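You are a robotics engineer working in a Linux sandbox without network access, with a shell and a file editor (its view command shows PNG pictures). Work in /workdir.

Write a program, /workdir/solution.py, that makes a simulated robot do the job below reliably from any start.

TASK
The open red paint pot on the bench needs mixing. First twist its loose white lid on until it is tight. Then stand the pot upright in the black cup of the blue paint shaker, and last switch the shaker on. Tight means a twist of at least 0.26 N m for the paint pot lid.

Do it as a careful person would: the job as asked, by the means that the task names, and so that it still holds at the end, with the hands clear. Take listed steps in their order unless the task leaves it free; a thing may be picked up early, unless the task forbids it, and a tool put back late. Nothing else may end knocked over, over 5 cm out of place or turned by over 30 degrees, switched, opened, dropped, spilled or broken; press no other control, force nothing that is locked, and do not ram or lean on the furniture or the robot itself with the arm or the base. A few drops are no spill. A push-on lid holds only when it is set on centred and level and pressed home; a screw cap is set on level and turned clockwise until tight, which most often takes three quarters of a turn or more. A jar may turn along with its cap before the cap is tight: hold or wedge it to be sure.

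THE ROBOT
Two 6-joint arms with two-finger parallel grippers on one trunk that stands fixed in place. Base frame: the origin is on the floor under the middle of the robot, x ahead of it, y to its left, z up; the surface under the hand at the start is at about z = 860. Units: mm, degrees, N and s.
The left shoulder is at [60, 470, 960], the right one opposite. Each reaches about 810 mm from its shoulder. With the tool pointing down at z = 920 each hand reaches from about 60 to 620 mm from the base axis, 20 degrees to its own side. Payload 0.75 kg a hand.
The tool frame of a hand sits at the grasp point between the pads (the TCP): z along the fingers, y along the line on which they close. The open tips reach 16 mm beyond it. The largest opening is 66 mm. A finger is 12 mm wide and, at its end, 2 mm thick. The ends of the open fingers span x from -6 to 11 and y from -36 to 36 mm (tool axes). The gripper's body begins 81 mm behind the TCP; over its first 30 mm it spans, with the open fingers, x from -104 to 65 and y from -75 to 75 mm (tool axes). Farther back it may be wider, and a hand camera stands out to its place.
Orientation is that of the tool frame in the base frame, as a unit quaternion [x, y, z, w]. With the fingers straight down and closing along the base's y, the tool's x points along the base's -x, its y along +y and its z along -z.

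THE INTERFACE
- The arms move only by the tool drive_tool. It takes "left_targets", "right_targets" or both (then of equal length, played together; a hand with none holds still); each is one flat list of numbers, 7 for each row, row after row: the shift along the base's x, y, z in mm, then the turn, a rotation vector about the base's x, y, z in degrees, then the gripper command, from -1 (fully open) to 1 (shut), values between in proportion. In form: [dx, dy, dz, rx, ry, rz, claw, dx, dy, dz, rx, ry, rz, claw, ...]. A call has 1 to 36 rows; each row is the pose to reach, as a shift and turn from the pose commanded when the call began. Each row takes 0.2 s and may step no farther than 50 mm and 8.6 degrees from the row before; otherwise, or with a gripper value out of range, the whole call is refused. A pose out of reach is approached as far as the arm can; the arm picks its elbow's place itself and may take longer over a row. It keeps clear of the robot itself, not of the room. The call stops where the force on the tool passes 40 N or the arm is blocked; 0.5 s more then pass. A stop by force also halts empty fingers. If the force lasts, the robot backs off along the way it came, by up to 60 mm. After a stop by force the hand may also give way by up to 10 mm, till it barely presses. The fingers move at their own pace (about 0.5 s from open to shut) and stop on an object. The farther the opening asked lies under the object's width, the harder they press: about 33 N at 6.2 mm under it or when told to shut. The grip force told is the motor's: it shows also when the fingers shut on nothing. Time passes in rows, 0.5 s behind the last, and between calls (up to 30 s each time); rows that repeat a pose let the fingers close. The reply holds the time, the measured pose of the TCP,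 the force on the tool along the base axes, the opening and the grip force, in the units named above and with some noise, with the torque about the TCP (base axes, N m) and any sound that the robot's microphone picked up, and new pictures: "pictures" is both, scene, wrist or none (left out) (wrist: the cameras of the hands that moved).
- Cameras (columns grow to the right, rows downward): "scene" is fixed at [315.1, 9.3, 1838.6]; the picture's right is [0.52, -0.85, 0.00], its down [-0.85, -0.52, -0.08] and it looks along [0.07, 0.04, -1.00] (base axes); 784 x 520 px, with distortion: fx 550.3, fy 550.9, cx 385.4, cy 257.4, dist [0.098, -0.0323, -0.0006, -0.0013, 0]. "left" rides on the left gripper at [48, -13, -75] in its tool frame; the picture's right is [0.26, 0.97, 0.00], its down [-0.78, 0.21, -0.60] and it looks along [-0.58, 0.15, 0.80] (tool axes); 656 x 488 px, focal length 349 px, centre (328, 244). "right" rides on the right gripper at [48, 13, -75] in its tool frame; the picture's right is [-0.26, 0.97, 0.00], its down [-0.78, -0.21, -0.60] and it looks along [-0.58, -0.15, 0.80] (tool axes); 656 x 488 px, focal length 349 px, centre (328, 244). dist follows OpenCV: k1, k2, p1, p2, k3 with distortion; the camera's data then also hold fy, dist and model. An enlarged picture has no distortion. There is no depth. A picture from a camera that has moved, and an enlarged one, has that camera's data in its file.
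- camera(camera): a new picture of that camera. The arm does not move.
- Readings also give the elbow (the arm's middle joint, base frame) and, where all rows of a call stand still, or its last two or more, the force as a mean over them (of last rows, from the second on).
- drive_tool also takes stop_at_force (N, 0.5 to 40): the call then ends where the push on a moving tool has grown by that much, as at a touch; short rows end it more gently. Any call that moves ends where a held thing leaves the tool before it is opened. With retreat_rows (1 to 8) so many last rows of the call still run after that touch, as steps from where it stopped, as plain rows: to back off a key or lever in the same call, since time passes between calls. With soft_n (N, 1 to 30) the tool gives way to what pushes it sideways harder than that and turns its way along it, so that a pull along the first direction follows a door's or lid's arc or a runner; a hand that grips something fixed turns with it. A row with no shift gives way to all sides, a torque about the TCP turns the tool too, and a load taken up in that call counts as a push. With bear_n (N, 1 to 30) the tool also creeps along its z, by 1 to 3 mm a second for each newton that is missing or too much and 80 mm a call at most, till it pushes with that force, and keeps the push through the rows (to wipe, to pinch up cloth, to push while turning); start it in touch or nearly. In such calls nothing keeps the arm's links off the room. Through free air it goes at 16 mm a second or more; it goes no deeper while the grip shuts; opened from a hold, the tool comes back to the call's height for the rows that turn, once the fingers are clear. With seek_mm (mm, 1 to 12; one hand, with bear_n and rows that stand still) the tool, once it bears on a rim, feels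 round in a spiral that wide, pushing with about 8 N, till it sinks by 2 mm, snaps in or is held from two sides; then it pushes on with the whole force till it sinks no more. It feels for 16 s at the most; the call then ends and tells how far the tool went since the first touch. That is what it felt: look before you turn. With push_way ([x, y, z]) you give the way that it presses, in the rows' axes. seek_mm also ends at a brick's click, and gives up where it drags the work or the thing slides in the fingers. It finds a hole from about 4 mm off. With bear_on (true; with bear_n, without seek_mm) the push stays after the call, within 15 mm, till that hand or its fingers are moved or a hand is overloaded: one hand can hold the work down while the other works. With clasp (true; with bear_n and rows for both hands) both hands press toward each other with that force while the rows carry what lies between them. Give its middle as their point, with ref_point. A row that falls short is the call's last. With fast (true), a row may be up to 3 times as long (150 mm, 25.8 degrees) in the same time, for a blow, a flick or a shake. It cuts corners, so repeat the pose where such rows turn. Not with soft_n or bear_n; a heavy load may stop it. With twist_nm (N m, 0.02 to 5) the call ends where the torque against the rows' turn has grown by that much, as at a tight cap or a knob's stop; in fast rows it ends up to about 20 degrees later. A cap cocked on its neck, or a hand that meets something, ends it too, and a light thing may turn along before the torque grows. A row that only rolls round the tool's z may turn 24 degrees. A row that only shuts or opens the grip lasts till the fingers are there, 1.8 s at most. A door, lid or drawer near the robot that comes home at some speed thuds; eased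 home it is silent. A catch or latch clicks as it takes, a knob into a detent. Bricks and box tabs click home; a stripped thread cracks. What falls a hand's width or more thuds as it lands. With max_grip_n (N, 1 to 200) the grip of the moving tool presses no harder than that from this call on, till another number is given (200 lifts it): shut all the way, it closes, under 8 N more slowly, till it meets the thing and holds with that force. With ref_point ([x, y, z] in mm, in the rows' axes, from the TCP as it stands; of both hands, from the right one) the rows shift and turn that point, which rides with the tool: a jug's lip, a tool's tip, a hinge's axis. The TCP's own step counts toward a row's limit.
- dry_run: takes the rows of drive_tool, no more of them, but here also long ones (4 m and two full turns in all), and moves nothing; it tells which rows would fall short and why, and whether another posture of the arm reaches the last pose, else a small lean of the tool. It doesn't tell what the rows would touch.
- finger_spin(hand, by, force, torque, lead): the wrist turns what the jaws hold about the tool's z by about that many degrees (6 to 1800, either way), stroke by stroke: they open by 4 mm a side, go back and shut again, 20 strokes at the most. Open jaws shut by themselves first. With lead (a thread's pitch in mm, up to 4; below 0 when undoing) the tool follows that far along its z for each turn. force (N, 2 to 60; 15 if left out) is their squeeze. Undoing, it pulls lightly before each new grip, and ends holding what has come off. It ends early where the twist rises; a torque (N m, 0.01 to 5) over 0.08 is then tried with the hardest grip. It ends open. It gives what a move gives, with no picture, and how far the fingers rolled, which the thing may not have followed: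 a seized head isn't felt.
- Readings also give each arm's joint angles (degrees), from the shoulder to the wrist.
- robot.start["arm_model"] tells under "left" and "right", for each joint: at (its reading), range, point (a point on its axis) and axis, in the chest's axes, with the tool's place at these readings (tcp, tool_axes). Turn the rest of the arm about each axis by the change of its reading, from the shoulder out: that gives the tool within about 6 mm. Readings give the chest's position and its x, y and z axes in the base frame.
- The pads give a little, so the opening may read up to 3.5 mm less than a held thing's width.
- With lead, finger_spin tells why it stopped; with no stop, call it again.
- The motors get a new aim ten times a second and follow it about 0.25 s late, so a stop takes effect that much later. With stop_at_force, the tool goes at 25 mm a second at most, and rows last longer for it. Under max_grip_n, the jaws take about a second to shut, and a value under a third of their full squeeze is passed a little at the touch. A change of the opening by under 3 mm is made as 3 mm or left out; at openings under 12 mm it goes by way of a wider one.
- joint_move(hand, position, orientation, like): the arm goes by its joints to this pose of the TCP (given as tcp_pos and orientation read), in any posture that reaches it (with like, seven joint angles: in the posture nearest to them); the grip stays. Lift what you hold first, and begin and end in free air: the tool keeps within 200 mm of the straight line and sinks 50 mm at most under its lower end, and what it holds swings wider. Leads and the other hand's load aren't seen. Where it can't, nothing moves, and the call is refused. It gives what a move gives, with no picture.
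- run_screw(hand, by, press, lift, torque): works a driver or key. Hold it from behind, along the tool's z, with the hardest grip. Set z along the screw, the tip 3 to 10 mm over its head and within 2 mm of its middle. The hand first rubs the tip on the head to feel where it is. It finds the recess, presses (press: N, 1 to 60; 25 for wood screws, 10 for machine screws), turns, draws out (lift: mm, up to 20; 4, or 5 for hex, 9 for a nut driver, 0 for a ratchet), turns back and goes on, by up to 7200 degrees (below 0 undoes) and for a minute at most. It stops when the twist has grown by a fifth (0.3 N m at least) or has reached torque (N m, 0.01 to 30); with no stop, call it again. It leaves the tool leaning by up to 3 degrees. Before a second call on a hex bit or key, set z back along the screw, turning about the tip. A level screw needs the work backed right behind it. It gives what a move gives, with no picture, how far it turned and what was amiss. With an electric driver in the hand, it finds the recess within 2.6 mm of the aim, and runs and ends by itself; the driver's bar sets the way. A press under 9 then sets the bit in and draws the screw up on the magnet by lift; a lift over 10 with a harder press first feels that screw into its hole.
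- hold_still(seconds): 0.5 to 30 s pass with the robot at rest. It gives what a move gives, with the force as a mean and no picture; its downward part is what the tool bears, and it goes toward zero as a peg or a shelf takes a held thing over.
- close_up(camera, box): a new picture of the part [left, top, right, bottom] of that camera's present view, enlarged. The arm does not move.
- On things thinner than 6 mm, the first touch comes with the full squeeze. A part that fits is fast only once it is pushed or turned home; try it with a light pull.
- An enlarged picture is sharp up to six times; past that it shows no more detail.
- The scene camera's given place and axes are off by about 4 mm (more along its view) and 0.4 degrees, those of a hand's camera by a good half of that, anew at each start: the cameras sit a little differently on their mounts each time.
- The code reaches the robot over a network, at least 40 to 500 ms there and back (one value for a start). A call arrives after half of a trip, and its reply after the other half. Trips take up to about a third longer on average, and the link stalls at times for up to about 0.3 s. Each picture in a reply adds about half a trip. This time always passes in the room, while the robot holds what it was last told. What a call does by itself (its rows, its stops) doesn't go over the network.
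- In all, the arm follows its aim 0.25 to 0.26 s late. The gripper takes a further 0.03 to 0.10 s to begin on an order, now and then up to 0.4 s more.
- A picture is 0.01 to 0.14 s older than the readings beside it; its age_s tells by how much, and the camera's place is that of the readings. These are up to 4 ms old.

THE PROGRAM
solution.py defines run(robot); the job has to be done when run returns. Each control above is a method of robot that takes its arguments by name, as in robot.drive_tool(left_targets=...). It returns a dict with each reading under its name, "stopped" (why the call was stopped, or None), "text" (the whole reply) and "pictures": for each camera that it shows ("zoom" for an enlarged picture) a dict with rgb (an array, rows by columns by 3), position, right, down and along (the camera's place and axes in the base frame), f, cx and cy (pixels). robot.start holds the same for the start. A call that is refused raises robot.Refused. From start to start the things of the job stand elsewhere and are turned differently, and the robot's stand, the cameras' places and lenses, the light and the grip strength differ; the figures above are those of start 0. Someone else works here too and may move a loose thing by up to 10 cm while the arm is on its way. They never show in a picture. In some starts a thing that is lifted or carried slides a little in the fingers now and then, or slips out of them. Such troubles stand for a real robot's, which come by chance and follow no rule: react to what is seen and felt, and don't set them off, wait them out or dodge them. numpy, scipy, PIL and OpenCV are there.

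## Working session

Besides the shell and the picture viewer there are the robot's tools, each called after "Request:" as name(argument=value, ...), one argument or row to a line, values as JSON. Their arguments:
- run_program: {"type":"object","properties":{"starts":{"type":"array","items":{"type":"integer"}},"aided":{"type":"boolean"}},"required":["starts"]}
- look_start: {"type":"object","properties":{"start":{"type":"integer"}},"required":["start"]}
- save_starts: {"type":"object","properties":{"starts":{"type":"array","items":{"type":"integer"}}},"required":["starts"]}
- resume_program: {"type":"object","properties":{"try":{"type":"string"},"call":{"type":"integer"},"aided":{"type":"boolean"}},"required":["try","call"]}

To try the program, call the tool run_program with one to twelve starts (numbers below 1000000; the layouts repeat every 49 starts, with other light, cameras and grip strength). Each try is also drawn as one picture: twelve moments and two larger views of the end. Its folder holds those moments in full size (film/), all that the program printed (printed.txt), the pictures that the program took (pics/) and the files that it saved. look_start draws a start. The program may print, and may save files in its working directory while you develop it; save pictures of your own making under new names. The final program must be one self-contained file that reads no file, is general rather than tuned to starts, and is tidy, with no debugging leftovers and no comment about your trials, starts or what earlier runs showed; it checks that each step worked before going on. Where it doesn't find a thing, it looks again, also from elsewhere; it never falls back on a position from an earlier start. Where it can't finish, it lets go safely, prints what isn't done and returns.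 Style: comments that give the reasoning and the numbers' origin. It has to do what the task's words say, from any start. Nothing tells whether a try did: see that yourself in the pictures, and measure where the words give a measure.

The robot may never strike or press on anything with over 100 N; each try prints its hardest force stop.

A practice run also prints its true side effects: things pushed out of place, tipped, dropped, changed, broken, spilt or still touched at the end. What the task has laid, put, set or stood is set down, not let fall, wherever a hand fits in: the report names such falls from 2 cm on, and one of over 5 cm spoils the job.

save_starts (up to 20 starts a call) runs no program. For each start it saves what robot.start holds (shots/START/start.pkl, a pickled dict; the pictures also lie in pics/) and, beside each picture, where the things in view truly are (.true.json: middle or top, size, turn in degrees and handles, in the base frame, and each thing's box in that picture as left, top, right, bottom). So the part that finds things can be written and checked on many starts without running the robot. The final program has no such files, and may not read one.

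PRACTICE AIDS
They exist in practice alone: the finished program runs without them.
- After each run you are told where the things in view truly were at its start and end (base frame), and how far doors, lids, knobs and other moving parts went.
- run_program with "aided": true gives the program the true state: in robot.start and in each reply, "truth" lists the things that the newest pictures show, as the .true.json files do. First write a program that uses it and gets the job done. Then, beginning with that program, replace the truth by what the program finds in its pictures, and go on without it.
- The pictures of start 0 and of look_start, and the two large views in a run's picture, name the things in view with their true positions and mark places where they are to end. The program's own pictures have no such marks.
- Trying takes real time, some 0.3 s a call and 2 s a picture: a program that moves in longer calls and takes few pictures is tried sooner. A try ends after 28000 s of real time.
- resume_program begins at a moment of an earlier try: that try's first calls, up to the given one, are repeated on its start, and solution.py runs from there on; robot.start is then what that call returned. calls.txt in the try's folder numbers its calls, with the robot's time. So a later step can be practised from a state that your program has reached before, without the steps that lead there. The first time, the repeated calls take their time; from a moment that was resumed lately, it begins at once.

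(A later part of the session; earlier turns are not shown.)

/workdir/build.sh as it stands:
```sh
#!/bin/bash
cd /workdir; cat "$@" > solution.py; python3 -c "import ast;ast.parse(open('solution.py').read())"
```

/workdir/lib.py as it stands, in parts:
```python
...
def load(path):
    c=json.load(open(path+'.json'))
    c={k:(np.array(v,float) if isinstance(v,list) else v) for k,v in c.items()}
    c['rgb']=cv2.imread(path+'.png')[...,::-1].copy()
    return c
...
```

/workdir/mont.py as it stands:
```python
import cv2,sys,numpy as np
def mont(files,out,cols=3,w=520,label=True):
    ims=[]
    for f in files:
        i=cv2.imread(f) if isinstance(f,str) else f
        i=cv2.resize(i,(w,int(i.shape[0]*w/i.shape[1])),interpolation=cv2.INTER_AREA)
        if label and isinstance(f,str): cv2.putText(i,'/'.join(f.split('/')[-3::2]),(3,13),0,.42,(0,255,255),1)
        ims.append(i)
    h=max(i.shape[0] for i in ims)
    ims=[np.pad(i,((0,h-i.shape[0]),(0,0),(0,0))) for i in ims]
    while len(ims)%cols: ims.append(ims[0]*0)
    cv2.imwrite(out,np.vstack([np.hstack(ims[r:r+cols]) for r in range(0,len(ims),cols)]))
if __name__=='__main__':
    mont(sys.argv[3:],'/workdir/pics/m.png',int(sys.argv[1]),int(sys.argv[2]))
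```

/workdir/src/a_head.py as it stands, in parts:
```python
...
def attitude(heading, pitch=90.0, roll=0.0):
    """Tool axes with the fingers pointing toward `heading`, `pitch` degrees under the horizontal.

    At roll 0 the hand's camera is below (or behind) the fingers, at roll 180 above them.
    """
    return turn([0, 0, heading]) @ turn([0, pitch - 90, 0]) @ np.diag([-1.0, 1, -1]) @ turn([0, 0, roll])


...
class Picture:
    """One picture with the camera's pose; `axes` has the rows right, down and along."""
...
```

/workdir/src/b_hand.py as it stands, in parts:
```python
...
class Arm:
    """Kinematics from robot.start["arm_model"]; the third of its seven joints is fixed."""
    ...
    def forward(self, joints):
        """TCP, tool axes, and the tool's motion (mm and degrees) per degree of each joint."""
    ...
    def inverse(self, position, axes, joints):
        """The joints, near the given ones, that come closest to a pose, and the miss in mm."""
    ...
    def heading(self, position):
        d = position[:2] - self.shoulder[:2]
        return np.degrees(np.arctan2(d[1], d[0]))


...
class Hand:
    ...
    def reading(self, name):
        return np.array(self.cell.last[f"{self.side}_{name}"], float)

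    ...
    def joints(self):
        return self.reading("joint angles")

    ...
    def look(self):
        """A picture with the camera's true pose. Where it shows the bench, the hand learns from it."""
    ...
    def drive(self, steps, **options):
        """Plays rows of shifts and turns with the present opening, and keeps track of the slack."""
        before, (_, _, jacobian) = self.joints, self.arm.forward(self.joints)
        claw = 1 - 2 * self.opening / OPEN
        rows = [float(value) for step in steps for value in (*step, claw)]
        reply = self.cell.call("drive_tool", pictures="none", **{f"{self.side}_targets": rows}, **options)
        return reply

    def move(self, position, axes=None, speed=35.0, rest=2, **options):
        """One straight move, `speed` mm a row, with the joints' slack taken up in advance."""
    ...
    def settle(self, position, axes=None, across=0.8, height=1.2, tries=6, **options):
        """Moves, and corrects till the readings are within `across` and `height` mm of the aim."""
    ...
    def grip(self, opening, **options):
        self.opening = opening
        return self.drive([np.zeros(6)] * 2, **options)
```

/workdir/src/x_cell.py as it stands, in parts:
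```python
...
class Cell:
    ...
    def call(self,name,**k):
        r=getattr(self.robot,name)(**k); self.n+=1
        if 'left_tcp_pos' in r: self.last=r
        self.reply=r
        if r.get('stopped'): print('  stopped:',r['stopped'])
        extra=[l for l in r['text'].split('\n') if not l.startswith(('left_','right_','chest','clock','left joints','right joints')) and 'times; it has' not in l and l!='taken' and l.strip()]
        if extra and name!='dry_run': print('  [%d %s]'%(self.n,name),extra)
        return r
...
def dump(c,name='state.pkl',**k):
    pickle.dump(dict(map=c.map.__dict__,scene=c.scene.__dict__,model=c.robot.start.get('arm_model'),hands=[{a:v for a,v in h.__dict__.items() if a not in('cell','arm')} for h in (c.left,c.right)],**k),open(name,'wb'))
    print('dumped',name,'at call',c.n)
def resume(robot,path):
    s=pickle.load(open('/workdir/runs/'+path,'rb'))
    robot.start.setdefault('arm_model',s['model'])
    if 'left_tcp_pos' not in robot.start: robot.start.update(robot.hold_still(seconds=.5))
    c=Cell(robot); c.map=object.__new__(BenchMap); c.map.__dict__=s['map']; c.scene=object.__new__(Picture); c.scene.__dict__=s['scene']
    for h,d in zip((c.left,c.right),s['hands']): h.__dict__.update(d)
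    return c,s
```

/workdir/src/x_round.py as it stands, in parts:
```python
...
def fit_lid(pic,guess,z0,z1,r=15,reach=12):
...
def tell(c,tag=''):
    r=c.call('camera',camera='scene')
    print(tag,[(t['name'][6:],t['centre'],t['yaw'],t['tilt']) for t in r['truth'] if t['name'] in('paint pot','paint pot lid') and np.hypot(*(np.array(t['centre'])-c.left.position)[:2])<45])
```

Request:
run_program(
  starts=[0],
  aided=true,
)

```text
start 0: the program ran to its end; ended at 180 s after 63 calls; force stops 0; side effects: none; picture: runs/010_start0/film.png
truly, at the start (base frame, mm): paint pot middle [321.0, 74.0, 882.0], turned -69.0 degrees; paint shaker cup seat top [608.0, 30.0, 930.0], turned -90.0 degrees; paint shaker mode switch middle [530.0, 2.0, 887.0], turned to -0.0 degrees (shut 0.0, open 40.0); paint pot lid middle [332.0, -10.0, 903.0], turned -60.0 degrees; unpainted cat figure middle [350.0, -120.0, 892.0], turned -80.0 degrees; paint pot middle [332.0, -10.0, 882.0], turned -60.0 degrees; unpainted owl figure middle [380.0, 300.0, 894.0], turned -90.0 degrees; paint pot lid middle [397.0, 80.0, 903.0], turned -85.0 degrees; paint pot middle [397.0, 80.0, 882.0], turned -85.0 degrees; paint pot lid middle [450.0, 200.0, 866.0], turned 180.0 degrees; ultrasonic cleaner start key middle [546.0, 195.0, 902.0], slid to -0.0 (shut 0.0, open 3.0); plinth middle [370.0, 450.0, 871.0], turned -90.0 degrees; paint shaker cup middle [608.0, 30.0, 933.0], slid to -0.0 (shut 0.0, open 4.0); paint shaker middle [600.0, 30.0, 890.0], turned -90.0 degrees; cleaner tank middle [665.0, 250.0, 955.0], turned -180.0 degrees; ultrasonic cleaner middle [650.0, 250.0, 895.0], turned -90.0 degrees
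truly, at the end (base frame, mm): paint pot middle [316.0, 68.0, 882.0], turned -104.0 degrees; paint shaker cup seat top [608.0, 30.0, 930.0], turned -90.0 degrees; paint shaker mode switch middle [530.0, 2.0, 887.0], turned to -0.0 degrees (shut 0.0, open 40.0); paint pot lid middle [316.0, 68.0, 904.0], turned 4.0 degrees; paint pot lid middle [332.0, -10.0, 903.0], turned -60.0 degrees; paint pot middle [332.0, -10.0, 882.0], turned -60.0 degrees; paint pot lid middle [397.0, 80.0, 903.0], turned -85.0 degrees; paint pot middle [397.0, 80.0, 882.0], turned -85.0 degrees; unpainted cat figure middle [350.0, -120.0, 892.0], turned -80.0 degrees; unpainted owl figure middle [380.0, 300.0, 894.0], turned -90.0 degrees; ultrasonic cleaner start key middle [546.0, 195.0, 902.0], slid to -0.0 (shut 0.0, open 3.0); paint shaker middle [600.0, 30.0, 890.0], turned -90.0 degrees; paint shaker cup middle [608.0, 30.0, 933.0], slid to -0.0 (shut 0.0, open 4.0); figure bench second top drawer middle [484.0, -117.0, 692.0], slid to 0.0 (shut 0.0, open 400.0); sponge middle [350.0, -580.0, 876.0]; spray booth fan switch middle [435.0, -495.0, 896.0], turned to -0.0 degrees (shut 0.0, open 40.0)
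truly, parts that move: paint shaker mode switch turns from 0 (shut) to 40 (open) degrees: -0 at the start, -0 to -0 on the way, -0 at the end; ultrasonic cleaner start key slides from 0 (shut) to 3 (open) mm: -0 at the start, -0 to -0 on the way, -0 at the end; paint shaker cup slides from 0 (shut) to 4 (open) mm: -0 at the start, -0 to -0 on the way, -0 at the end; bench drill quill slides from 0 (shut) to 56 (open) mm: 0 at the start, 0 to 0 on the way, 0 at the end; bench drill chuck turns from 0 (shut) to 360 (open) degrees: -0 at the start, -0 to -0 on the way, -0 at the end; spray booth fan switch turns from 0 (shut) to 40 (open) degrees: -0 at the start, -0 to -0 on the way, -0 at the end; bench drill bit slides from 0 (shut) to 14 (open) mm: -0 at the start, -0 to -0 on the way, -0 at the end; paint shaker shaft slides from -3 (shut) to 3 (open) mm: 0 at the start, 0 to 0 on the way, 0 at the end
ped: stopped in row 8 (left hand): the force on the tool changed by as much as was asked; the commanded pose now lies on the row's line, as far along as the tool got
  [42 drive_tool] ["stopped in row 8 (left hand): the force on the tool changed by as much as was asked; the commanded pose now lies on the row's line, as far along as the tool got"]
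touch pos [322.6  71.4 917.6] J7 20.6 F [-2.   1.9 -1.7] T [-0.4, -0.37, -0.01] w 28.5
      [('pot', [322.0, 73.0, 882.0], -69.0, 0), ('pot lid', [322.0, 73.0, 906.0], 179.0, 0)]
turn pos [321.9  72.8 917.6] J7 -2.8 F [ 1.   0.3 10. ] T [0.39, 0.36, 0.04] w 28.5
      [('pot', [321.0, 75.0, 882.0], -92.0, 1), ('pot lid', [321.0, 75.0, 906.0], 156.0, 1)]
turn pos [322.3  72.4 917.1] J7 -26.3 F [-5.9  9.3 10.8] T [-0.15, 0.05, 0.08] w 28.5
      [('pot', [322.0, 75.0, 882.0], -94.0, 1), ('pot lid', [321.0, 74.0, 906.0], 132.0, 1)]
turn pos [321.4  71.6 917. ] J7 -49.4 F [-3.6  7.1 10.8] T [0.04, 0.24, 0.06] w 28.5
      [('pot', [322.0, 74.0, 882.0], -96.0, 2), ('pot lid', [321.0, 74.0, 906.0], 108.0, 2)]
turn pos [322.2  71.7 916.2] J7 -72.8 F [ 1.   0.9 14.2] T [0.31, 0.36, 0.07] w 28.5
      [('pot', [322.0, 74.0, 882.0], -98.0, 1), ('pot lid', [322.0, 74.0, 905.0], 84.0, 1)]
turn pos [322.9  71.1 915.8] J7 -96.3 F [  7.4 -10.1  17.7] T [0.34, 0.34, 0.09] w 28.5
      [('pot', [323.0, 73.0, 882.0], -100.0, 1), ('pot lid', [323.0, 73.0, 905.0], 59.0, 1)]
turn pos [323.   70.1 915.8] J7 -119.8 F [  6.9 -10.8  13.7] T [0.27, 0.29, 0.07] w 28.5
      [('pot', [323.0, 73.0, 882.0], -101.0, 2), ('pot lid', [323.0, 72.0, 905.0], 36.0, 2)]
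  stopped: the arm has no room for the strokes
  [57 finger_spin] ['fingers rolled: 33.0', 'strokes: 4', 'stopped: the arm has no room for the strokes']
spin pos [319.9  69.9 920.5] J7 -175.4 F [ 2.1 -1.   2.2] T [0.2, 0.25, 0.03] w 28.9
      [('pot', [321.0, 71.0, 882.0], -104.0, 0), ('pot lid', [321.0, 71.0, 905.0], 4.0, 0)]
  stopped: the arm has no room for the strokes
  [59 finger_spin] ['fingers rolled: 3.0', 'strokes: 3', 'stopped: the arm has no room for the strokes']
spin pos [316.3  68.3 918.9] J7 -175.4 F [ 6.6 -8.4  3.5] T [0.34, 0.32, 0.08] w 29.0
      [('pot', [318.0, 69.0, 882.0], -104.0, 0), ('pot lid', [318.0, 69.0, 904.0], 4.0, 0)]
  [61 finger_spin] ['fingers rolled: 3.0', 'strokes: 3']
spin pos [314.4  67.7 898.3] J7 -175.4 F [-1.2  0.6  3.8] T [0.05, -0.04, -0.01] w 66.0
      [('pot', [316.0, 68.0, 882.0], -104.0, 0), ('pot lid', [316.0, 68.0, 904.0], 4.0, 0)]
```

```bash
cd /workdir; R=$(ls -d runs/* | tail -1); cat $R/printed.txt | sed 's/  */ /g' | sed -n '/over pot/,$p' | head -30; python3 mont.py 3 420 $(ls $R/pics/*_left.png | tail -3)
```

```text
over pot [('pot', [321.0, 74.0, 882.0], -69.0, 0), ('pot lid', [322.0, 75.0, 919.0], 179.0, 0)]
dumped state.pkl at call 41
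 stopped: stopped in row 8 (left hand): the force on the tool changed by as much as was asked; the commanded pose now lies on the row's line, as far along as the tool got
 [42 drive_tool] ["stopped in row 8 (left hand): the force on the tool changed by as much as was asked; the commanded pose now lies on the row's line, as far along as the tool got"]
touch pos [322.6 71.4 917.6] J7 20.6 F [-2. 1.9 -1.7] T [-0.4, -0.37, -0.01] w 28.5
 [('pot', [322.0, 73.0, 882.0], -69.0, 0), ('pot lid', [322.0, 73.0, 906.0], 179.0, 0)]
turn pos [321.9 72.8 917.6] J7 -2.8 F [ 1. 0.3 10. ] T [0.39, 0.36, 0.04] w 28.5
 [('pot', [321.0, 75.0, 882.0], -92.0, 1), ('pot lid', [321.0, 75.0, 906.0], 156.0, 1)]
turn pos [322.3 72.4 917.1] J7 -26.3 F [-5.9 9.3 10.8] T [-0.15, 0.05, 0.08] w 28.5
 [('pot', [322.0, 75.0, 882.0], -94.0, 1), ('pot lid', [321.0, 74.0, 906.0], 132.0, 1)]
turn pos [321.4 71.6 917. ] J7 -49.4 F [-3.6 7.1 10.8] T [0.04, 0.24, 0.06] w 28.5
 [('pot', [322.0, 74.0, 882.0], -96.0, 2), ('pot lid', [321.0, 74.0, 906.0], 108.0, 2)]
turn pos [322.2 71.7 916.2] J7 -72.8 F [ 1. 0.9 14.2] T [0.31, 0.36, 0.07] w 28.5
 [('pot', [322.0, 74.0, 882.0], -98.0, 1), ('pot lid', [322.0, 74.0, 905.0], 84.0, 1)]
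turn pos [322.9 71.1 915.8] J7 -96.3 F [ 7.4 -10.1 17.7] T [0.34, 0.34, 0.09] w 28.5
 [('pot', [323.0, 73.0, 882.0], -100.0, 1), ('pot lid', [323.0, 73.0, 905.0], 59.0, 1)]
turn pos [323. 70.1 915.8] J7 -119.8 F [ 6.9 -10.8 13.7] T [0.27, 0.29, 0.07] w 28.5
 [('pot', [323.0, 73.0, 882.0], -101.0, 2), ('pot lid', [323.0, 72.0, 905.0], 36.0, 2)]
 stopped: the arm has no room for the strokes
 [57 finger_spin] ['fingers rolled: 33.0', 'strokes: 4', 'stopped: the arm has no room for the strokes']
spin pos [319.9 69.9 920.5] J7 -175.4 F [ 2.1 -1. 2.2] T [0.2, 0.25, 0.03] w 28.9
 [('pot', [321.0, 71.0, 882.0], -104.0, 0), ('pot lid', [321.0, 71.0, 905.0], 4.0, 0)]
 stopped: the arm has no room for the strokes
 [59 finger_spin] ['fingers rolled: 3.0', 'strokes: 3', 'stopped: the arm has no room for the strokes']
spin pos [316.3 68.3 918.9] J7 -175.4 F [ 6.6 -8.4 3.5] T [0.34, 0.32, 0.08] w 29.0
 [('pot', [318.0, 69.0, 882.0], -104.0, 0), ('pot lid', [318.0, 69.0, 904.0], 4.0, 0)]
 [61 finger_spin] ['fingers rolled: 3.0', 'strokes: 3']
spin pos [314.4 67.7 898.3] J7 -175.4 F [-1.2 0.6 3.8] T [0.05, -0.04, -0.01] w 66.0
 [('pot', [316.0, 68.0, 882.0], -104.0, 0), ('pot lid', [316.0, 68.0, 904.0], 4.0, 0)]
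```

```bash
cd /workdir; sed -i "s/if r.get('stopped'): print('  stopped:',r\['stopped'\])/pass/" src/x_cell.py; cat > src/x_exp.py <<'E'
def run(robot):
    c,s=resume(robot,'010_start0/state.pkl'); L=c.left; pot=s['pot']
    def st(t): print(t,'pos',L.position,'J7',L.joints[6],'F',L.reading('contact_force'),'T',L.reading('wrist_torque').round(2).tolist(),'w',L.width); tell(c,'     ')
    D=attitude(105)
    L.move(np.r_[pot[:2],940]-D[:,0]*1.5,D); L.look()
    L.settle(np.r_[pot[:2],930]-D[:,0]*1.5,D); st('hover')
    L.move(L.position-[0,0,25],speed=3,stop_at_force=6); st('touch')
    for i in range(8):
        L.drive([[0,0,0,0,0,-a] for a in (10,20,30,40,40)],bear_n=6 if i<4 else 20,twist_nm=.35); st('turn')
    L.look(); dump(c,pot=pot)
E
./build.sh src/a_head.py src/b_hand.py src/x_cell.py src/x_round.py src/x_exp.py
```

```text
(no output)
```

Request:
resume_program(
  try="010_start0",
  call=41,
  aided=true,
)

```text
start 0: the program ran to its end; ended at 68 s after 28 calls; force stops 0; side effects: paint/cap is still touched; picture: runs/011_start0/film.png
truly, at the start (base frame, mm): paint pot middle [321.0, 74.0, 882.0], turned -69.0 degrees; paint shaker cup seat top [608.0, 30.0, 930.0], turned -90.0 degrees; paint shaker mode switch middle [530.0, 2.0, 887.0], turned to -0.0 degrees (shut 0.0, open 40.0); paint pot lid middle [332.0, -10.0, 903.0], turned -60.0 degrees; unpainted cat figure middle [350.0, -120.0, 892.0], turned -80.0 degrees; paint pot middle [332.0, -10.0, 882.0], turned -60.0 degrees; unpainted owl figure middle [380.0, 300.0, 894.0], turned -90.0 degrees; paint pot lid middle [397.0, 80.0, 903.0], turned -85.0 degrees; paint pot middle [397.0, 80.0, 882.0], turned -85.0 degrees; paint pot lid middle [450.0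, 200.0, 866.0], turned 180.0 degrees; ultrasonic cleaner start key middle [546.0, 195.0, 902.0], slid to -0.0 (shut 0.0, open 3.0); plinth middle [370.0, 450.0, 871.0], turned -90.0 degrees; paint shaker cup middle [608.0, 30.0, 933.0], slid to -0.0 (shut 0.0, open 4.0); paint shaker middle [600.0, 30.0, 890.0], turned -90.0 degrees; cleaner tank middle [665.0, 250.0, 955.0], turned -180.0 degrees; ultrasonic cleaner middle [650.0, 250.0, 895.0], turned -90.0 degrees
truly, at the end (base frame, mm): paint pot middle [325.0, 68.0, 882.0], turned -104.0 degrees; paint shaker cup seat top [608.0, 30.0, 930.0], turned -90.0 degrees; paint shaker mode switch middle [530.0, 2.0, 887.0], turned to -0.0 degrees (shut 0.0, open 40.0); paint pot lid middle [325.0, 68.0, 903.0], turned -8.0 degrees; paint pot lid middle [397.0, 80.0, 903.0], turned -85.0 degrees; paint pot lid middle [332.0, -10.0, 903.0], turned -60.0 degrees; paint pot middle [397.0, 80.0, 882.0], turned -85.0 degrees; paint pot middle [332.0, -10.0, 882.0], turned -60.0 degrees; unpainted cat figure middle [350.0, -120.0, 892.0], turned -80.0 degrees; unpainted owl figure middle [380.0, 300.0, 894.0], turned -90.0 degrees; ultrasonic cleaner start key middle [546.0, 195.0, 902.0], slid to -0.0 (shut 0.0, open 3.0); paint shaker middle [600.0, 30.0, 890.0], turned -90.0 degrees; paint shaker cup middle [608.0, 30.0, 933.0], slid to -0.0 (shut 0.0, open 4.0); sponge middle [350.0, -580.0, 876.0]; figure bench second top drawer middle [484.0, -117.0, 692.0], slid to 0.0 (shut 0.0, open 400.0); spray booth fan switch middle [435.0, -495.0, 896.0], turned to -0.0 degrees (shut 0.0, open 40.0)
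truly, parts that move: paint shaker mode switch turns from 0 (shut) to 40 (open) degrees: -0 at the start, -0 to -0 on the way, -0 at the end; ultrasonic cleaner start key slides from 0 (shut) to 3 (open) mm: -0 at the start, -0 to -0 on the way, -0 at the end; paint shaker cup slides from 0 (shut) to 4 (open) mm: -0 at the start, -0 to -0 on the way, -0 at the end; bench drill quill slides from 0 (shut) to 56 (open) mm: 0 at the start, 0 to 0 on the way, 0 at the end; bench drill chuck turns from 0 (shut) to 360 (open) degrees: -0 at the start, -0 to -0 on the way, -0 at the end; spray booth fan switch turns from 0 (shut) to 40 (open) degrees: -0 at the start, -0 to -0 on the way, -0 at the end; figure bench second top drawer slides from 0 (shut) to 400 (open) mm: 0 at the start, 0 to 0 on the way, 0 at the end
hover pos [321.7  73.6 930.7] J7 160.8 F [-4.   5.3 -6.6] T [-0.28, -0.38, 0.02] w 28.4
      [('pot', [321.0, 74.0, 882.0], -69.0, 0), ('pot lid', [322.0, 75.0, 918.0], -44.0, 0)]
  [10 drive_tool] ["stopped in row 2 (left hand): the force on the tool changed by as much as was asked; the commanded pose now lies on the row's line, as far along as the tool got"]
touch pos [322.1  72.9 930.9] J7 160.7 F [ 2.2 -2.9  1.3] T [0.17, 0.03, -0.05] w 28.4
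      [('pot', [321.0, 74.0, 882.0], -69.0, 0), ('pot lid', [322.0, 74.0, 919.0], -44.0, 0)]
turn pos [320.2  73.3 922.9] J7 121.2 F [-5.9  9.4  1.9] T [0.12, 0.19, 0.02] w 28.4
      [('pot', [321.0, 74.0, 882.0], -69.0, 0), ('pot lid', [320.0, 75.0, 911.0], -84.0, 1)]
turn pos [321.8  72.3 918.2] J7 81.9 F [ 0.1  1.4 16. ] T [0.4, 0.39, 0.02] w 28.4
      [('pot', [322.0, 74.0, 882.0], -83.0, 2), ('pot lid', [322.0, 74.0, 906.0], -124.0, 2)]
turn pos [320.8  70.5 917.9] J7 43.5 F [ 0.6  0.  15.1] T [0.29, 0.41, 0.03] w 28.4
      [('pot', [322.0, 73.0, 883.0], -86.0, 3), ('pot lid', [321.0, 72.0, 906.0], -164.0, 3)]
turn pos [320.8  69.3 917.1] J7 4.4 F [ 4.7 -5.6 11.2] T [0.13, 0.28, 0.04] w 28.4
      [('pot', [322.0, 72.0, 883.0], -91.0, 4), ('pot lid', [321.0, 71.0, 906.0], 156.0, 4)]
turn pos [322.3  68.4 915.1] J7 -34.7 F [ 2.7 -5.6 21.4] T [0.41, 0.55, 0.05] w 28.6
      [('pot', [324.0, 70.0, 882.0], -100.0, 2), ('pot lid', [323.0, 70.0, 905.0], 115.0, 3)]
turn pos [323.8  68.6 913.6] J7 -75.6 F [ 4.6 -8.3 24.5] T [0.7, 0.21, 0.04] w 28.7
      [('pot', [325.0, 69.0, 882.0], -102.0, 1), ('pot lid', [325.0, 69.0, 904.0], 73.0, 1)]
turn pos [324.6  68.4 912.8] J7 -117.4 F [ 5.1 -7.3 25.1] T [0.69, 0.09, -0.04] w 28.6
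      [('pot', [326.0, 69.0, 882.0], -103.0, 0), ('pot lid', [326.0, 69.0, 904.0], 32.0, 1)]
turn pos [324.8  68.4 912.4] J7 -158.7 F [-3.6  6.4 21. ] T [0.12, -0.18, 0.03] w 28.4
      [('pot', [325.0, 68.0, 882.0], -104.0, 0), ('pot lid', [325.0, 68.0, 903.0], -8.0, 0)]
dumped state.pkl at call 28
```

```bash
cd /workdir; R=$(ls -d runs/* | tail -1); echo $R; cat $R/printed.txt | sed 's/  */ /g' | head -20; tail -2 $R/calls.txt
```

```text
runs/011_start0
hover pos [321.7 73.6 930.7] J7 160.8 F [-4. 5.3 -6.6] T [-0.28, -0.38, 0.02] w 28.4
 [('pot', [321.0, 74.0, 882.0], -69.0, 0), ('pot lid', [322.0, 75.0, 918.0], -44.0, 0)]
 [10 drive_tool] ["stopped in row 2 (left hand): the force on the tool changed by as much as was asked; the commanded pose now lies on the row's line, as far along as the tool got"]
touch pos [322.1 72.9 930.9] J7 160.7 F [ 2.2 -2.9 1.3] T [0.17, 0.03, -0.05] w 28.4
 [('pot', [321.0, 74.0, 882.0], -69.0, 0), ('pot lid', [322.0, 74.0, 919.0], -44.0, 0)]
turn pos [320.2 73.3 922.9] J7 121.2 F [-5.9 9.4 1.9] T [0.12, 0.19, 0.02] w 28.4
 [('pot', [321.0, 74.0, 882.0], -69.0, 0), ('pot lid', [320.0, 75.0, 911.0], -84.0, 1)]
turn pos [321.8 72.3 918.2] J7 81.9 F [ 0.1 1.4 16. ] T [0.4, 0.39, 0.02] w 28.4
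 [('pot', [322.0, 74.0, 882.0], -83.0, 2), ('pot lid', [322.0, 74.0, 906.0], -124.0, 2)]
turn pos [320.8 70.5 917.9] J7 43.5 F [ 0.6 0. 15.1] T [0.29, 0.41, 0.03] w 28.4
 [('pot', [322.0, 73.0, 883.0], -86.0, 3), ('pot lid', [321.0, 72.0, 906.0], -164.0, 3)]
turn pos [320.8 69.3 917.1] J7 4.4 F [ 4.7 -5.6 11.2] T [0.13, 0.28, 0.04] w 28.4
 [('pot', [322.0, 72.0, 883.0], -91.0, 4), ('pot lid', [321.0, 71.0, 906.0], 156.0, 4)]
turn pos [322.3 68.4 915.1] J7 -34.7 F [ 2.7 -5.6 21.4] T [0.41, 0.55, 0.05] w 28.6
 [('pot', [324.0, 70.0, 882.0], -100.0, 2), ('pot lid', [323.0, 70.0, 905.0], 115.0, 3)]
turn pos [323.8 68.6 913.6] J7 -75.6 F [ 4.6 -8.3 24.5] T [0.7, 0.21, 0.04] w 28.7
 [('pot', [325.0, 69.0, 882.0], -102.0, 1), ('pot lid', [325.0, 69.0, 904.0], 73.0, 1)]
turn pos [324.6 68.4 912.8] J7 -117.4 F [ 5.1 -7.3 25.1] T [0.69, 0.09, -0.04] w 28.6
 [('pot', [326.0, 69.0, 882.0], -103.0, 0), ('pot lid', [326.0, 69.0, 904.0], 32.0, 1)]
turn pos [324.8 68.4 912.4] J7 -158.7 F [-3.6 6.4 21. ] T [0.12, -0.18, 0.03] w 28.4
68 68.1 s camera
69 68.2 s camera
```

```bash
cd /workdir; cat > src/x_exp.py <<'E'
def run(robot):
    c,s=resume(robot,'011_start0/state.pkl'); L=c.left; pot=s['pot']
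    def st(t): print(t,'pos',L.position,'J7',L.joints[6],'F',L.reading('contact_force'),'T',L.reading('wrist_torque').round(2).tolist(),'w',L.width); tell(c,'     ')
    L.grip(46); L.move(L.position+[0,0,25]); st('open')
    D=attitude(60); L.move(L.position,attitude(-90)); L.move(L.position,D); p=L.look(); pot,sc=fit_lid(p,L.position,896,909); print(pot,sc)
    L.settle(np.r_[pot[:2],913]-D[:,0]*1.5,D); L.grip(0); st('grip')
    for i in range(9):
        L.drive([[0,0,0,0,0,-a] for a in (5,10,15,20,20,20)],bear_n=25,twist_nm=.35); st('turn')
E
./build.sh src/a_head.py src/b_hand.py src/x_cell.py src/x_round.py src/x_exp.py
```

```text
(no output)
```

Request:
resume_program(
  try="011_start0",
  call=69,
  aided=true,
)

```text
start 0: the program ran to its end; ended at 106 s after 31 calls; force stops 1, the hardest at 40 N; side effects: paint is still touched; paint/cap is still touched; picture: runs/012_start0/film.png
truly, at the start (base frame, mm): paint pot middle [321.0, 74.0, 882.0], turned -69.0 degrees; paint shaker cup seat top [608.0, 30.0, 930.0], turned -90.0 degrees; paint shaker mode switch middle [530.0, 2.0, 887.0], turned to -0.0 degrees (shut 0.0, open 40.0); paint pot lid middle [332.0, -10.0, 903.0], turned -60.0 degrees; unpainted cat figure middle [350.0, -120.0, 892.0], turned -80.0 degrees; paint pot middle [332.0, -10.0, 882.0], turned -60.0 degrees; unpainted owl figure middle [380.0, 300.0, 894.0], turned -90.0 degrees; paint pot lid middle [397.0, 80.0, 903.0], turned -85.0 degrees; paint pot middle [397.0, 80.0, 882.0], turned -85.0 degrees; paint pot lid middle [450.0, 200.0, 866.0], turned 180.0 degrees; ultrasonic cleaner start key middle [546.0, 195.0, 902.0], slid to -0.0 (shut 0.0, open 3.0); plinth middle [370.0, 450.0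, 871.0], turned -90.0 degrees; paint shaker cup middle [608.0, 30.0, 933.0], slid to -0.0 (shut 0.0, open 4.0); paint shaker middle [600.0, 30.0, 890.0], turned -90.0 degrees; cleaner tank middle [665.0, 250.0, 955.0], turned -180.0 degrees; ultrasonic cleaner middle [650.0, 250.0, 895.0], turned -90.0 degrees
truly, at the end (base frame, mm): paint pot middle [328.0, 45.0, 883.0], turned 82.0 degrees; paint shaker cup seat top [608.0, 30.0, 930.0], turned -90.0 degrees; paint shaker mode switch middle [530.0, 2.0, 887.0], turned to -0.0 degrees (shut 0.0, open 40.0); paint pot lid middle [326.0, 46.0, 904.0], turned 177.0 degrees; paint pot lid middle [332.0, -10.0, 903.0], turned -60.0 degrees; paint pot middle [332.0, -10.0, 882.0], turned -60.0 degrees; paint pot lid middle [397.0, 80.0, 903.0], turned -85.0 degrees; paint pot middle [397.0, 80.0, 882.0], turned -85.0 degrees; unpainted cat figure middle [350.0, -120.0, 892.0], turned -80.0 degrees; unpainted owl figure middle [380.0, 300.0, 894.0], turned -90.0 degrees; ultrasonic cleaner start key middle [546.0, 195.0, 902.0], slid to -0.0 (shut 0.0, open 3.0); paint shaker middle [600.0, 30.0, 890.0], turned -90.0 degrees; paint shaker cup middle [608.0, 30.0, 933.0], slid to -0.0 (shut 0.0, open 4.0); figure bench second top drawer middle [484.0, -117.0, 692.0], slid to 0.0 (shut 0.0, open 400.0); sponge middle [350.0, -580.0, 876.0]; spray booth fan switch middle [435.0, -495.0, 896.0], turned to -0.0 degrees (shut 0.0, open 40.0)
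truly, parts that move: paint shaker mode switch turns from 0 (shut) to 40 (open) degrees: -0 at the start, -0 to -0 on the way, -0 at the end; ultrasonic cleaner start key slides from 0 (shut) to 3 (open) mm: -0 at the start, -0 to -0 on the way, -0 at the end; paint shaker cup slides from 0 (shut) to 4 (open) mm: -0 at the start, -0 to -0 on the way, -0 at the end; spray booth fan switch turns from 0 (shut) to 40 (open) degrees: -0 at the start, -0 to -0 on the way, -0 at the end; figure bench second top drawer slides from 0 (shut) to 400 (open) mm: 0 at the start, 0 to 0 on the way, 0 at the end
open pos [322.7  71.8 906.6] J7 -158.8 F [ 0.6 -1.3 -7.9] T [-0.36, -0.28, -0.03] w 46.3
      [('pot', [328.0, 71.0, 882.0], -103.0, 0), ('pot lid', [328.0, 71.0, 903.0], -7.0, 0)]
[327.7  70.7 909. ] 0.85770065
grip pos [328.3  72.5 913.3] J7 115.8 F [  7.1 -10.    0.3] T [-0.01, 0.08, -0.02] w 28.4
      [('pot', [326.0, 72.0, 883.0], -103.0, 0), ('pot lid', [326.0, 72.0, 904.0], -7.0, 0)]
turn pos [329.8  67.4 912.7] J7 95.9 F [ 4.9 -6.7 24.4] T [0.9, 0.54, -0.01] w 28.4
      [('pot', [327.0, 66.0, 882.0], -122.0, 2), ('pot lid', [327.0, 67.0, 904.0], -27.0, 3)]
turn pos [328.2  63.6 912.8] J7 75.7 F [-2.2  0.5 33.5] T [1.11, 0.58, -0.03] w 28.4
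      [('pot', [325.0, 63.0, 882.0], -143.0, 3), ('pot lid', [325.0, 64.0, 904.0], -47.0, 3)]
turn pos [327.2  61.2 912.7] J7 56.0 F [-5.4  6.3 36.6] T [0.97, 0.59, 0.05] w 28.4
      [('pot', [324.0, 60.0, 882.0], -162.0, 3), ('pot lid', [324.0, 62.0, 904.0], -67.0, 3)]
turn pos [326.8  59.4 912.7] J7 36.4 F [-13.6  15.5  32.3] T [0.45, 0.19, 0.13] w 28.4
      [('pot', [323.0, 60.0, 882.0], 178.0, 2), ('pot lid', [323.0, 61.0, 904.0], -87.0, 2)]
turn pos [327.1  58.2 912.3] J7 16.9 F [-15.5  16.5  32.2] T [0.15, 0.05, 0.13] w 28.4
      [('pot', [324.0, 60.0, 882.0], 157.0, 1), ('pot lid', [324.0, 60.0, 903.0], -108.0, 1)]
turn pos [327.6  57.6 912.2] J7 -2.4 F [-11.8  12.6  33.9] T [0.3, 0.41, 0.05] w 28.4
      [('pot', [326.0, 59.0, 882.0], 138.0, 1), ('pot lid', [326.0, 59.0, 903.0], -127.0, 1)]
  [26 drive_tool] ['stops so far: 1, the hardest at 40 N', 'stopped in row 4 (left hand): the force on the tool passed its limit at 40 N (the readings are from after the stop); the commanded pose is now the measured one']
turn pos [327.7  55.2 912.4] J7 -17.8 F [ 0.6 -1.1  2.1] T [-0.03, 0.08, -0.1] w 28.4
      [('pot', [327.0, 57.0, 883.0], 122.0, 2), ('pot lid', [326.0, 57.0, 904.0], -143.0, 3)]
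  [28 drive_tool] ['stops so far: 1, the hardest at 40 N']
turn pos [329.   48.3 912.8] J7 -38.4 F [ 2.7 -6.3 30.9] T [0.95, 0.69, -0.08] w 28.4
      [('pot', [329.0, 49.0, 883.0], 102.0, 3), ('pot lid', [327.0, 50.0, 904.0], -163.0, 4)]
  [30 drive_tool] ['stops so far: 1, the hardest at 40 N']
turn pos [327.4  45.  913. ] J7 -58.4 F [-4.4  1.7 34.5] T [1.02, 0.66, -0.07] w 28.4
      [('pot', [328.0, 45.0, 883.0], 82.0, 4), ('pot lid', [326.0, 46.0, 904.0], 177.0, 5)]
```

```bash
cd /workdir; R=$(ls -d runs/* | tail -1); echo $R; cat $R/printed.txt | sed 's/  */ /g' | head -8
```

```text
runs/012_start0
open pos [322.7 71.8 906.6] J7 -158.8 F [ 0.6 -1.3 -7.9] T [-0.36, -0.28, -0.03] w 46.3
 [('pot', [328.0, 71.0, 882.0], -103.0, 0), ('pot lid', [328.0, 71.0, 903.0], -7.0, 0)]
[327.7 70.7 909. ] 0.85770065
grip pos [328.3 72.5 913.3] J7 115.8 F [ 7.1 -10. 0.3] T [-0.01, 0.08, -0.02] w 28.4
 [('pot', [326.0, 72.0, 883.0], -103.0, 0), ('pot lid', [326.0, 72.0, 904.0], -7.0, 0)]
turn pos [329.8 67.4 912.7] J7 95.9 F [ 4.9 -6.7 24.4] T [0.9, 0.54, -0.01] w 28.4
 [('pot', [327.0, 66.0, 882.0], -122.0, 2), ('pot lid', [327.0, 67.0, 904.0], -27.0, 3)]
turn pos [328.2 63.6 912.8] J7 75.7 F [-2.2 0.5 33.5] T [1.11, 0.58, -0.03] w 28.4
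```

```bash
cd /workdir; cat > off.py <<'E'
import pickle,glob,json
for f in ('a_head','b_hand'): exec(open(f'/workdir/src/{f}.py').read())
np.set_printoptions(precision=1,suppress=True,linewidth=170)
def arms():
    d=pickle.load(open('/workdir/shots/0/start.pkl','rb'))
    return [Arm(d['arm_model'][h],np.array(d['chest position']),d['chest axes']) for h in ('left','right')]
def loadpic(path):
    c=json.load(open(path+'.json')); c['rgb']=cv2.imread(path+'.png')[...,::-1].copy(); return Picture(c)
E
python3 - <<'E'
exec(open('off.py').read())
A,B=arms()
M=np.array([340,140,1045.])
print('right'); 
for h in (85,80,50,45,40):
  for back in (110,0):
    R=attitude(h,0,180); p=M-R[:,2]*back
    for q0 in ([60,20,0,90,140,40,30],[60,20,0,90,-140,40,-30],[60,20,0,90,-40,-40,-140],[60,20,0,90,40,-40,140]):
        q,e=B.inverse(p,R,np.array(q0,float))
        if e<1: print(h,back,q)
q0=B.inverse(np.array([250,-470,1160.]),attitude(0),B.zero)[0]
for h,g in ((85,[60,20,0,90,140,40,30]),(45,[60,20,0,90,-140,40,-30])):
    R=attitude(h,0,180);q1=B.inverse(M-R[:,2]*110+[0,0,40],R,np.array(g,float))[0]
    print('path',h)
    for t in np.linspace(0,1,7):
        p,T,_=B.forward(q0+(q1-q0)*t); print('  tcp',p,'mount',p+T@[-104,0,-100],'wrist',p-200*T[:,2])
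print('left')
for off in (-20,20):
    h=A.heading(M)+off; p=M+[0,0,30]
    q=A.inverse(p,attitude(h,90,180),np.array([50,10,0,80,0,100,160*-np.sign(off)]))[0]
    for pit in (90,70,50,35):
        q,e=A.inverse(p,attitude(h,pit,180),q); print(off,pit,q,round(e,1))
    for cup in ([608,30],[608,-20],[658,30],[658,80]):
        c=np.r_[cup,1010.]; h2=A.heading(c)+off*.7; q2=q
        for t in np.linspace(0,1,8): q2,e=A.inverse(p+(c-p)*t,attitude(h+(h2-h)*t,35,180),q2)
        print('   cup',cup,q2,round(e,1),*A.inverse(c-[0,0,37],attitude(h2,35,180),q2))
E
```

```text
right
85 110 [ 50.   18.8   0.  108.  130.5  49.1  37.4]
85 110 [  50.    18.8    0.   108.   -49.5  -49.1 -142.6]
85 0 [ 57.4  34.1   0.   81.7 129.8  37.   43.8]
85 0 [  57.4   34.1    0.    81.6  -50.3  -37.  -136.2]
80 110 [ 53.4  16.8   0.  111.3 141.   45.3  29.7]
80 110 [  53.4   16.8    0.   111.3  -39.   -45.3 -150.3]
80 0 [ 59.3  32.8   0.   83.9 140.   33.4  35. ]
80 0 [  59.3   32.8    0.    83.9  -40.   -33.4 -145. ]
50 110 [  77.7   17.     0.   110.9 -139.5   45.8  -30.9]
50 110 [ 77.7  17.    0.  110.9  40.5 -45.8 149.2]
50 0 [  71.6   32.9    0.    83.7 -138.5   33.8  -36.3]
50 0 [ 71.6  32.9   0.   83.7  41.4 -33.8 143.7]
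45 110 [  81.1   19.1    0.   107.4 -129.3   49.6  -38.5]
45 110 [ 81.1  19.2   0.  107.4  50.7 -49.6 141.5]
45 0 [  73.5   34.2    0.    81.3 -128.6   37.6  -44.9]
45 0 [ 73.5  34.3   0.   81.3  51.4 -37.6 135.1]
40 110 [  84.    21.8    0.   103.  -120.6   53.9  -45. ]
40 110 [ 84.1  21.8   0.  103.   59.4 -53.9 135. ]
40 0 [  75.2   35.9    0.    78.3 -120.2   41.8  -52.1]
40 0 [ 75.2  35.9   0.   78.3  59.8 -41.8 127.9]
path 85
  tcp [ 250. -470. 1160.] mount [ 354. -470. 1260.] wrist [ 250. -470. 1360.]
  tcp [ 293.3 -364.9 1139.2] mount [ 399.  -391.3 1233.8] wrist [ 297.5 -435.3 1326.3]
  tcp [ 307.9 -256.8 1138.1] mount [ 423.4 -314.  1202.9] wrist [ 332.6 -388.6 1286.5]
  tcp [ 310.5 -161.7 1148.9] mount [ 429.8 -241.8 1161.9] wrist [ 352.4 -334.  1241.4]
  tcp [ 315.3  -83.6 1154.7] mount [ 416.5 -175.5 1108.4] wrist [ 355.6 -276.  1192.1]
  tcp [ 325.1  -20.1 1137.2] mount [ 380.5 -116.8 1045.6] wrist [ 342.  -219.4 1139.6]
  tcp [ 330.4   30.4 1085. ] mount [321.7 -69.2 981. ] wrist [ 313.  -168.8 1085. ]
path 45
  tcp [ 250. -470. 1160.] mount [ 354. -470. 1260.] wrist [ 250. -470. 1360.]
  tcp [ 315.5 -480.1 1139.2] mount [ 403.9 -416.3 1233.6] wrist [ 293.6 -413.7 1326.6]
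  tcp [ 385.9 -452.  1137.5] mount [ 430.3 -331.  1202.3] wrist [ 313.8 -340.2 1286.9]
  tcp [ 443.6 -369.2 1147.5] mount [ 420.6 -227.4 1160.9] wrist [ 305.6 -259.4 1241.9]
  tcp [ 457.4 -233.1 1152.9] mount [ 370.7 -127.2 1107.4] wrist [ 268.  -182.3 1192.5]
  tcp [ 398.6  -72.7 1136. ] mount [ 288.8  -51.  1045. ] wrist [ 204.2 -119.4 1139.8]
  tcp [ 262.2   62.2 1085. ] mount [191.5  -8.5 981. ] wrist [ 120.8  -79.2 1085. ]
left
-20 90 [ 49.7  15.1   0.   67.1   0.   97.7 159.9] 0.0
-20 70 [ 46.1   1.9   0.   87.2   8.3  72.6 155.1] 0.0
-20 50 [ 41.7  -7.9   0.  105.1  23.7  48.8 141.7] 0.0
-20 35 [ 38.4 -12.3   0.  117.   48.6  34.6 117.7] 0.0
   cup [608, 30] [ 34.6  42.3   0.   51.   25.9  35.9 147.9] 0.0 [ 34.6  43.5   0.   56.   30.3  30.4 142.6] 0.02727643071137365
   cup [608, -20] [ 37.9  55.5   0.   26.1  20.3  46.5 155.1] 0.0 [ 37.9  54.    0.   36.   23.8  38.7 150.4] 0.00596028973539339
   cup [658, 30] [ 32.5  63.1   0.   11.2  18.3  53.1 158.3] 1.5 [ 32.5  57.8   0.   28.7  22.1  41.9 152.6] 0.0029300738370208676
   cup [658, 80] [ 29.   45.8   0.   44.6  24.1  38.5 150. ] 0.0 [ 29.   46.5   0.   50.3  28.1  32.7 145.2] 0.03948215268003516
20 90 [  49.7   15.1    0.    67.1   -0.    97.7 -160. ] 0.0
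20 70 [  53.3    1.9    0.    87.2   -8.3   72.6 -155.2] 0.0
20 50 [  57.7   -7.9    0.   105.1  -23.7   48.8 -141.8] 0.0
20 35 [  61.   -12.3    0.   117.   -48.6   34.6 -117.8] 0.0
   cup [608, 30] [  42.9   42.3    0.    51.   -25.8   35.9 -148. ] 0.0 [  42.9   43.5    0.    56.   -30.3   30.4 -142.7] 0.027270521720274457
   cup [608, -20] [  45.7   55.5    0.    26.1  -20.3   46.5 -155.2] 0.0 [  45.7   54.     0.    36.1  -23.8   38.7 -150.5] 0.005962044771902696
   cup [658, 30] [  40.2   63.1    0.    11.2  -18.2   53.1 -158.5] 1.5 [  40.2   57.8    0.    28.7  -22.1   41.9 -152.8] 0.002934392794144197
   cup [658, 80] [  37.2   45.8    0.    44.6  -24.1   38.5 -150.1] 0.0 [  37.2   46.5    0.    50.3  -28.1   32.7 -145.3] 0.039432783247509755
```

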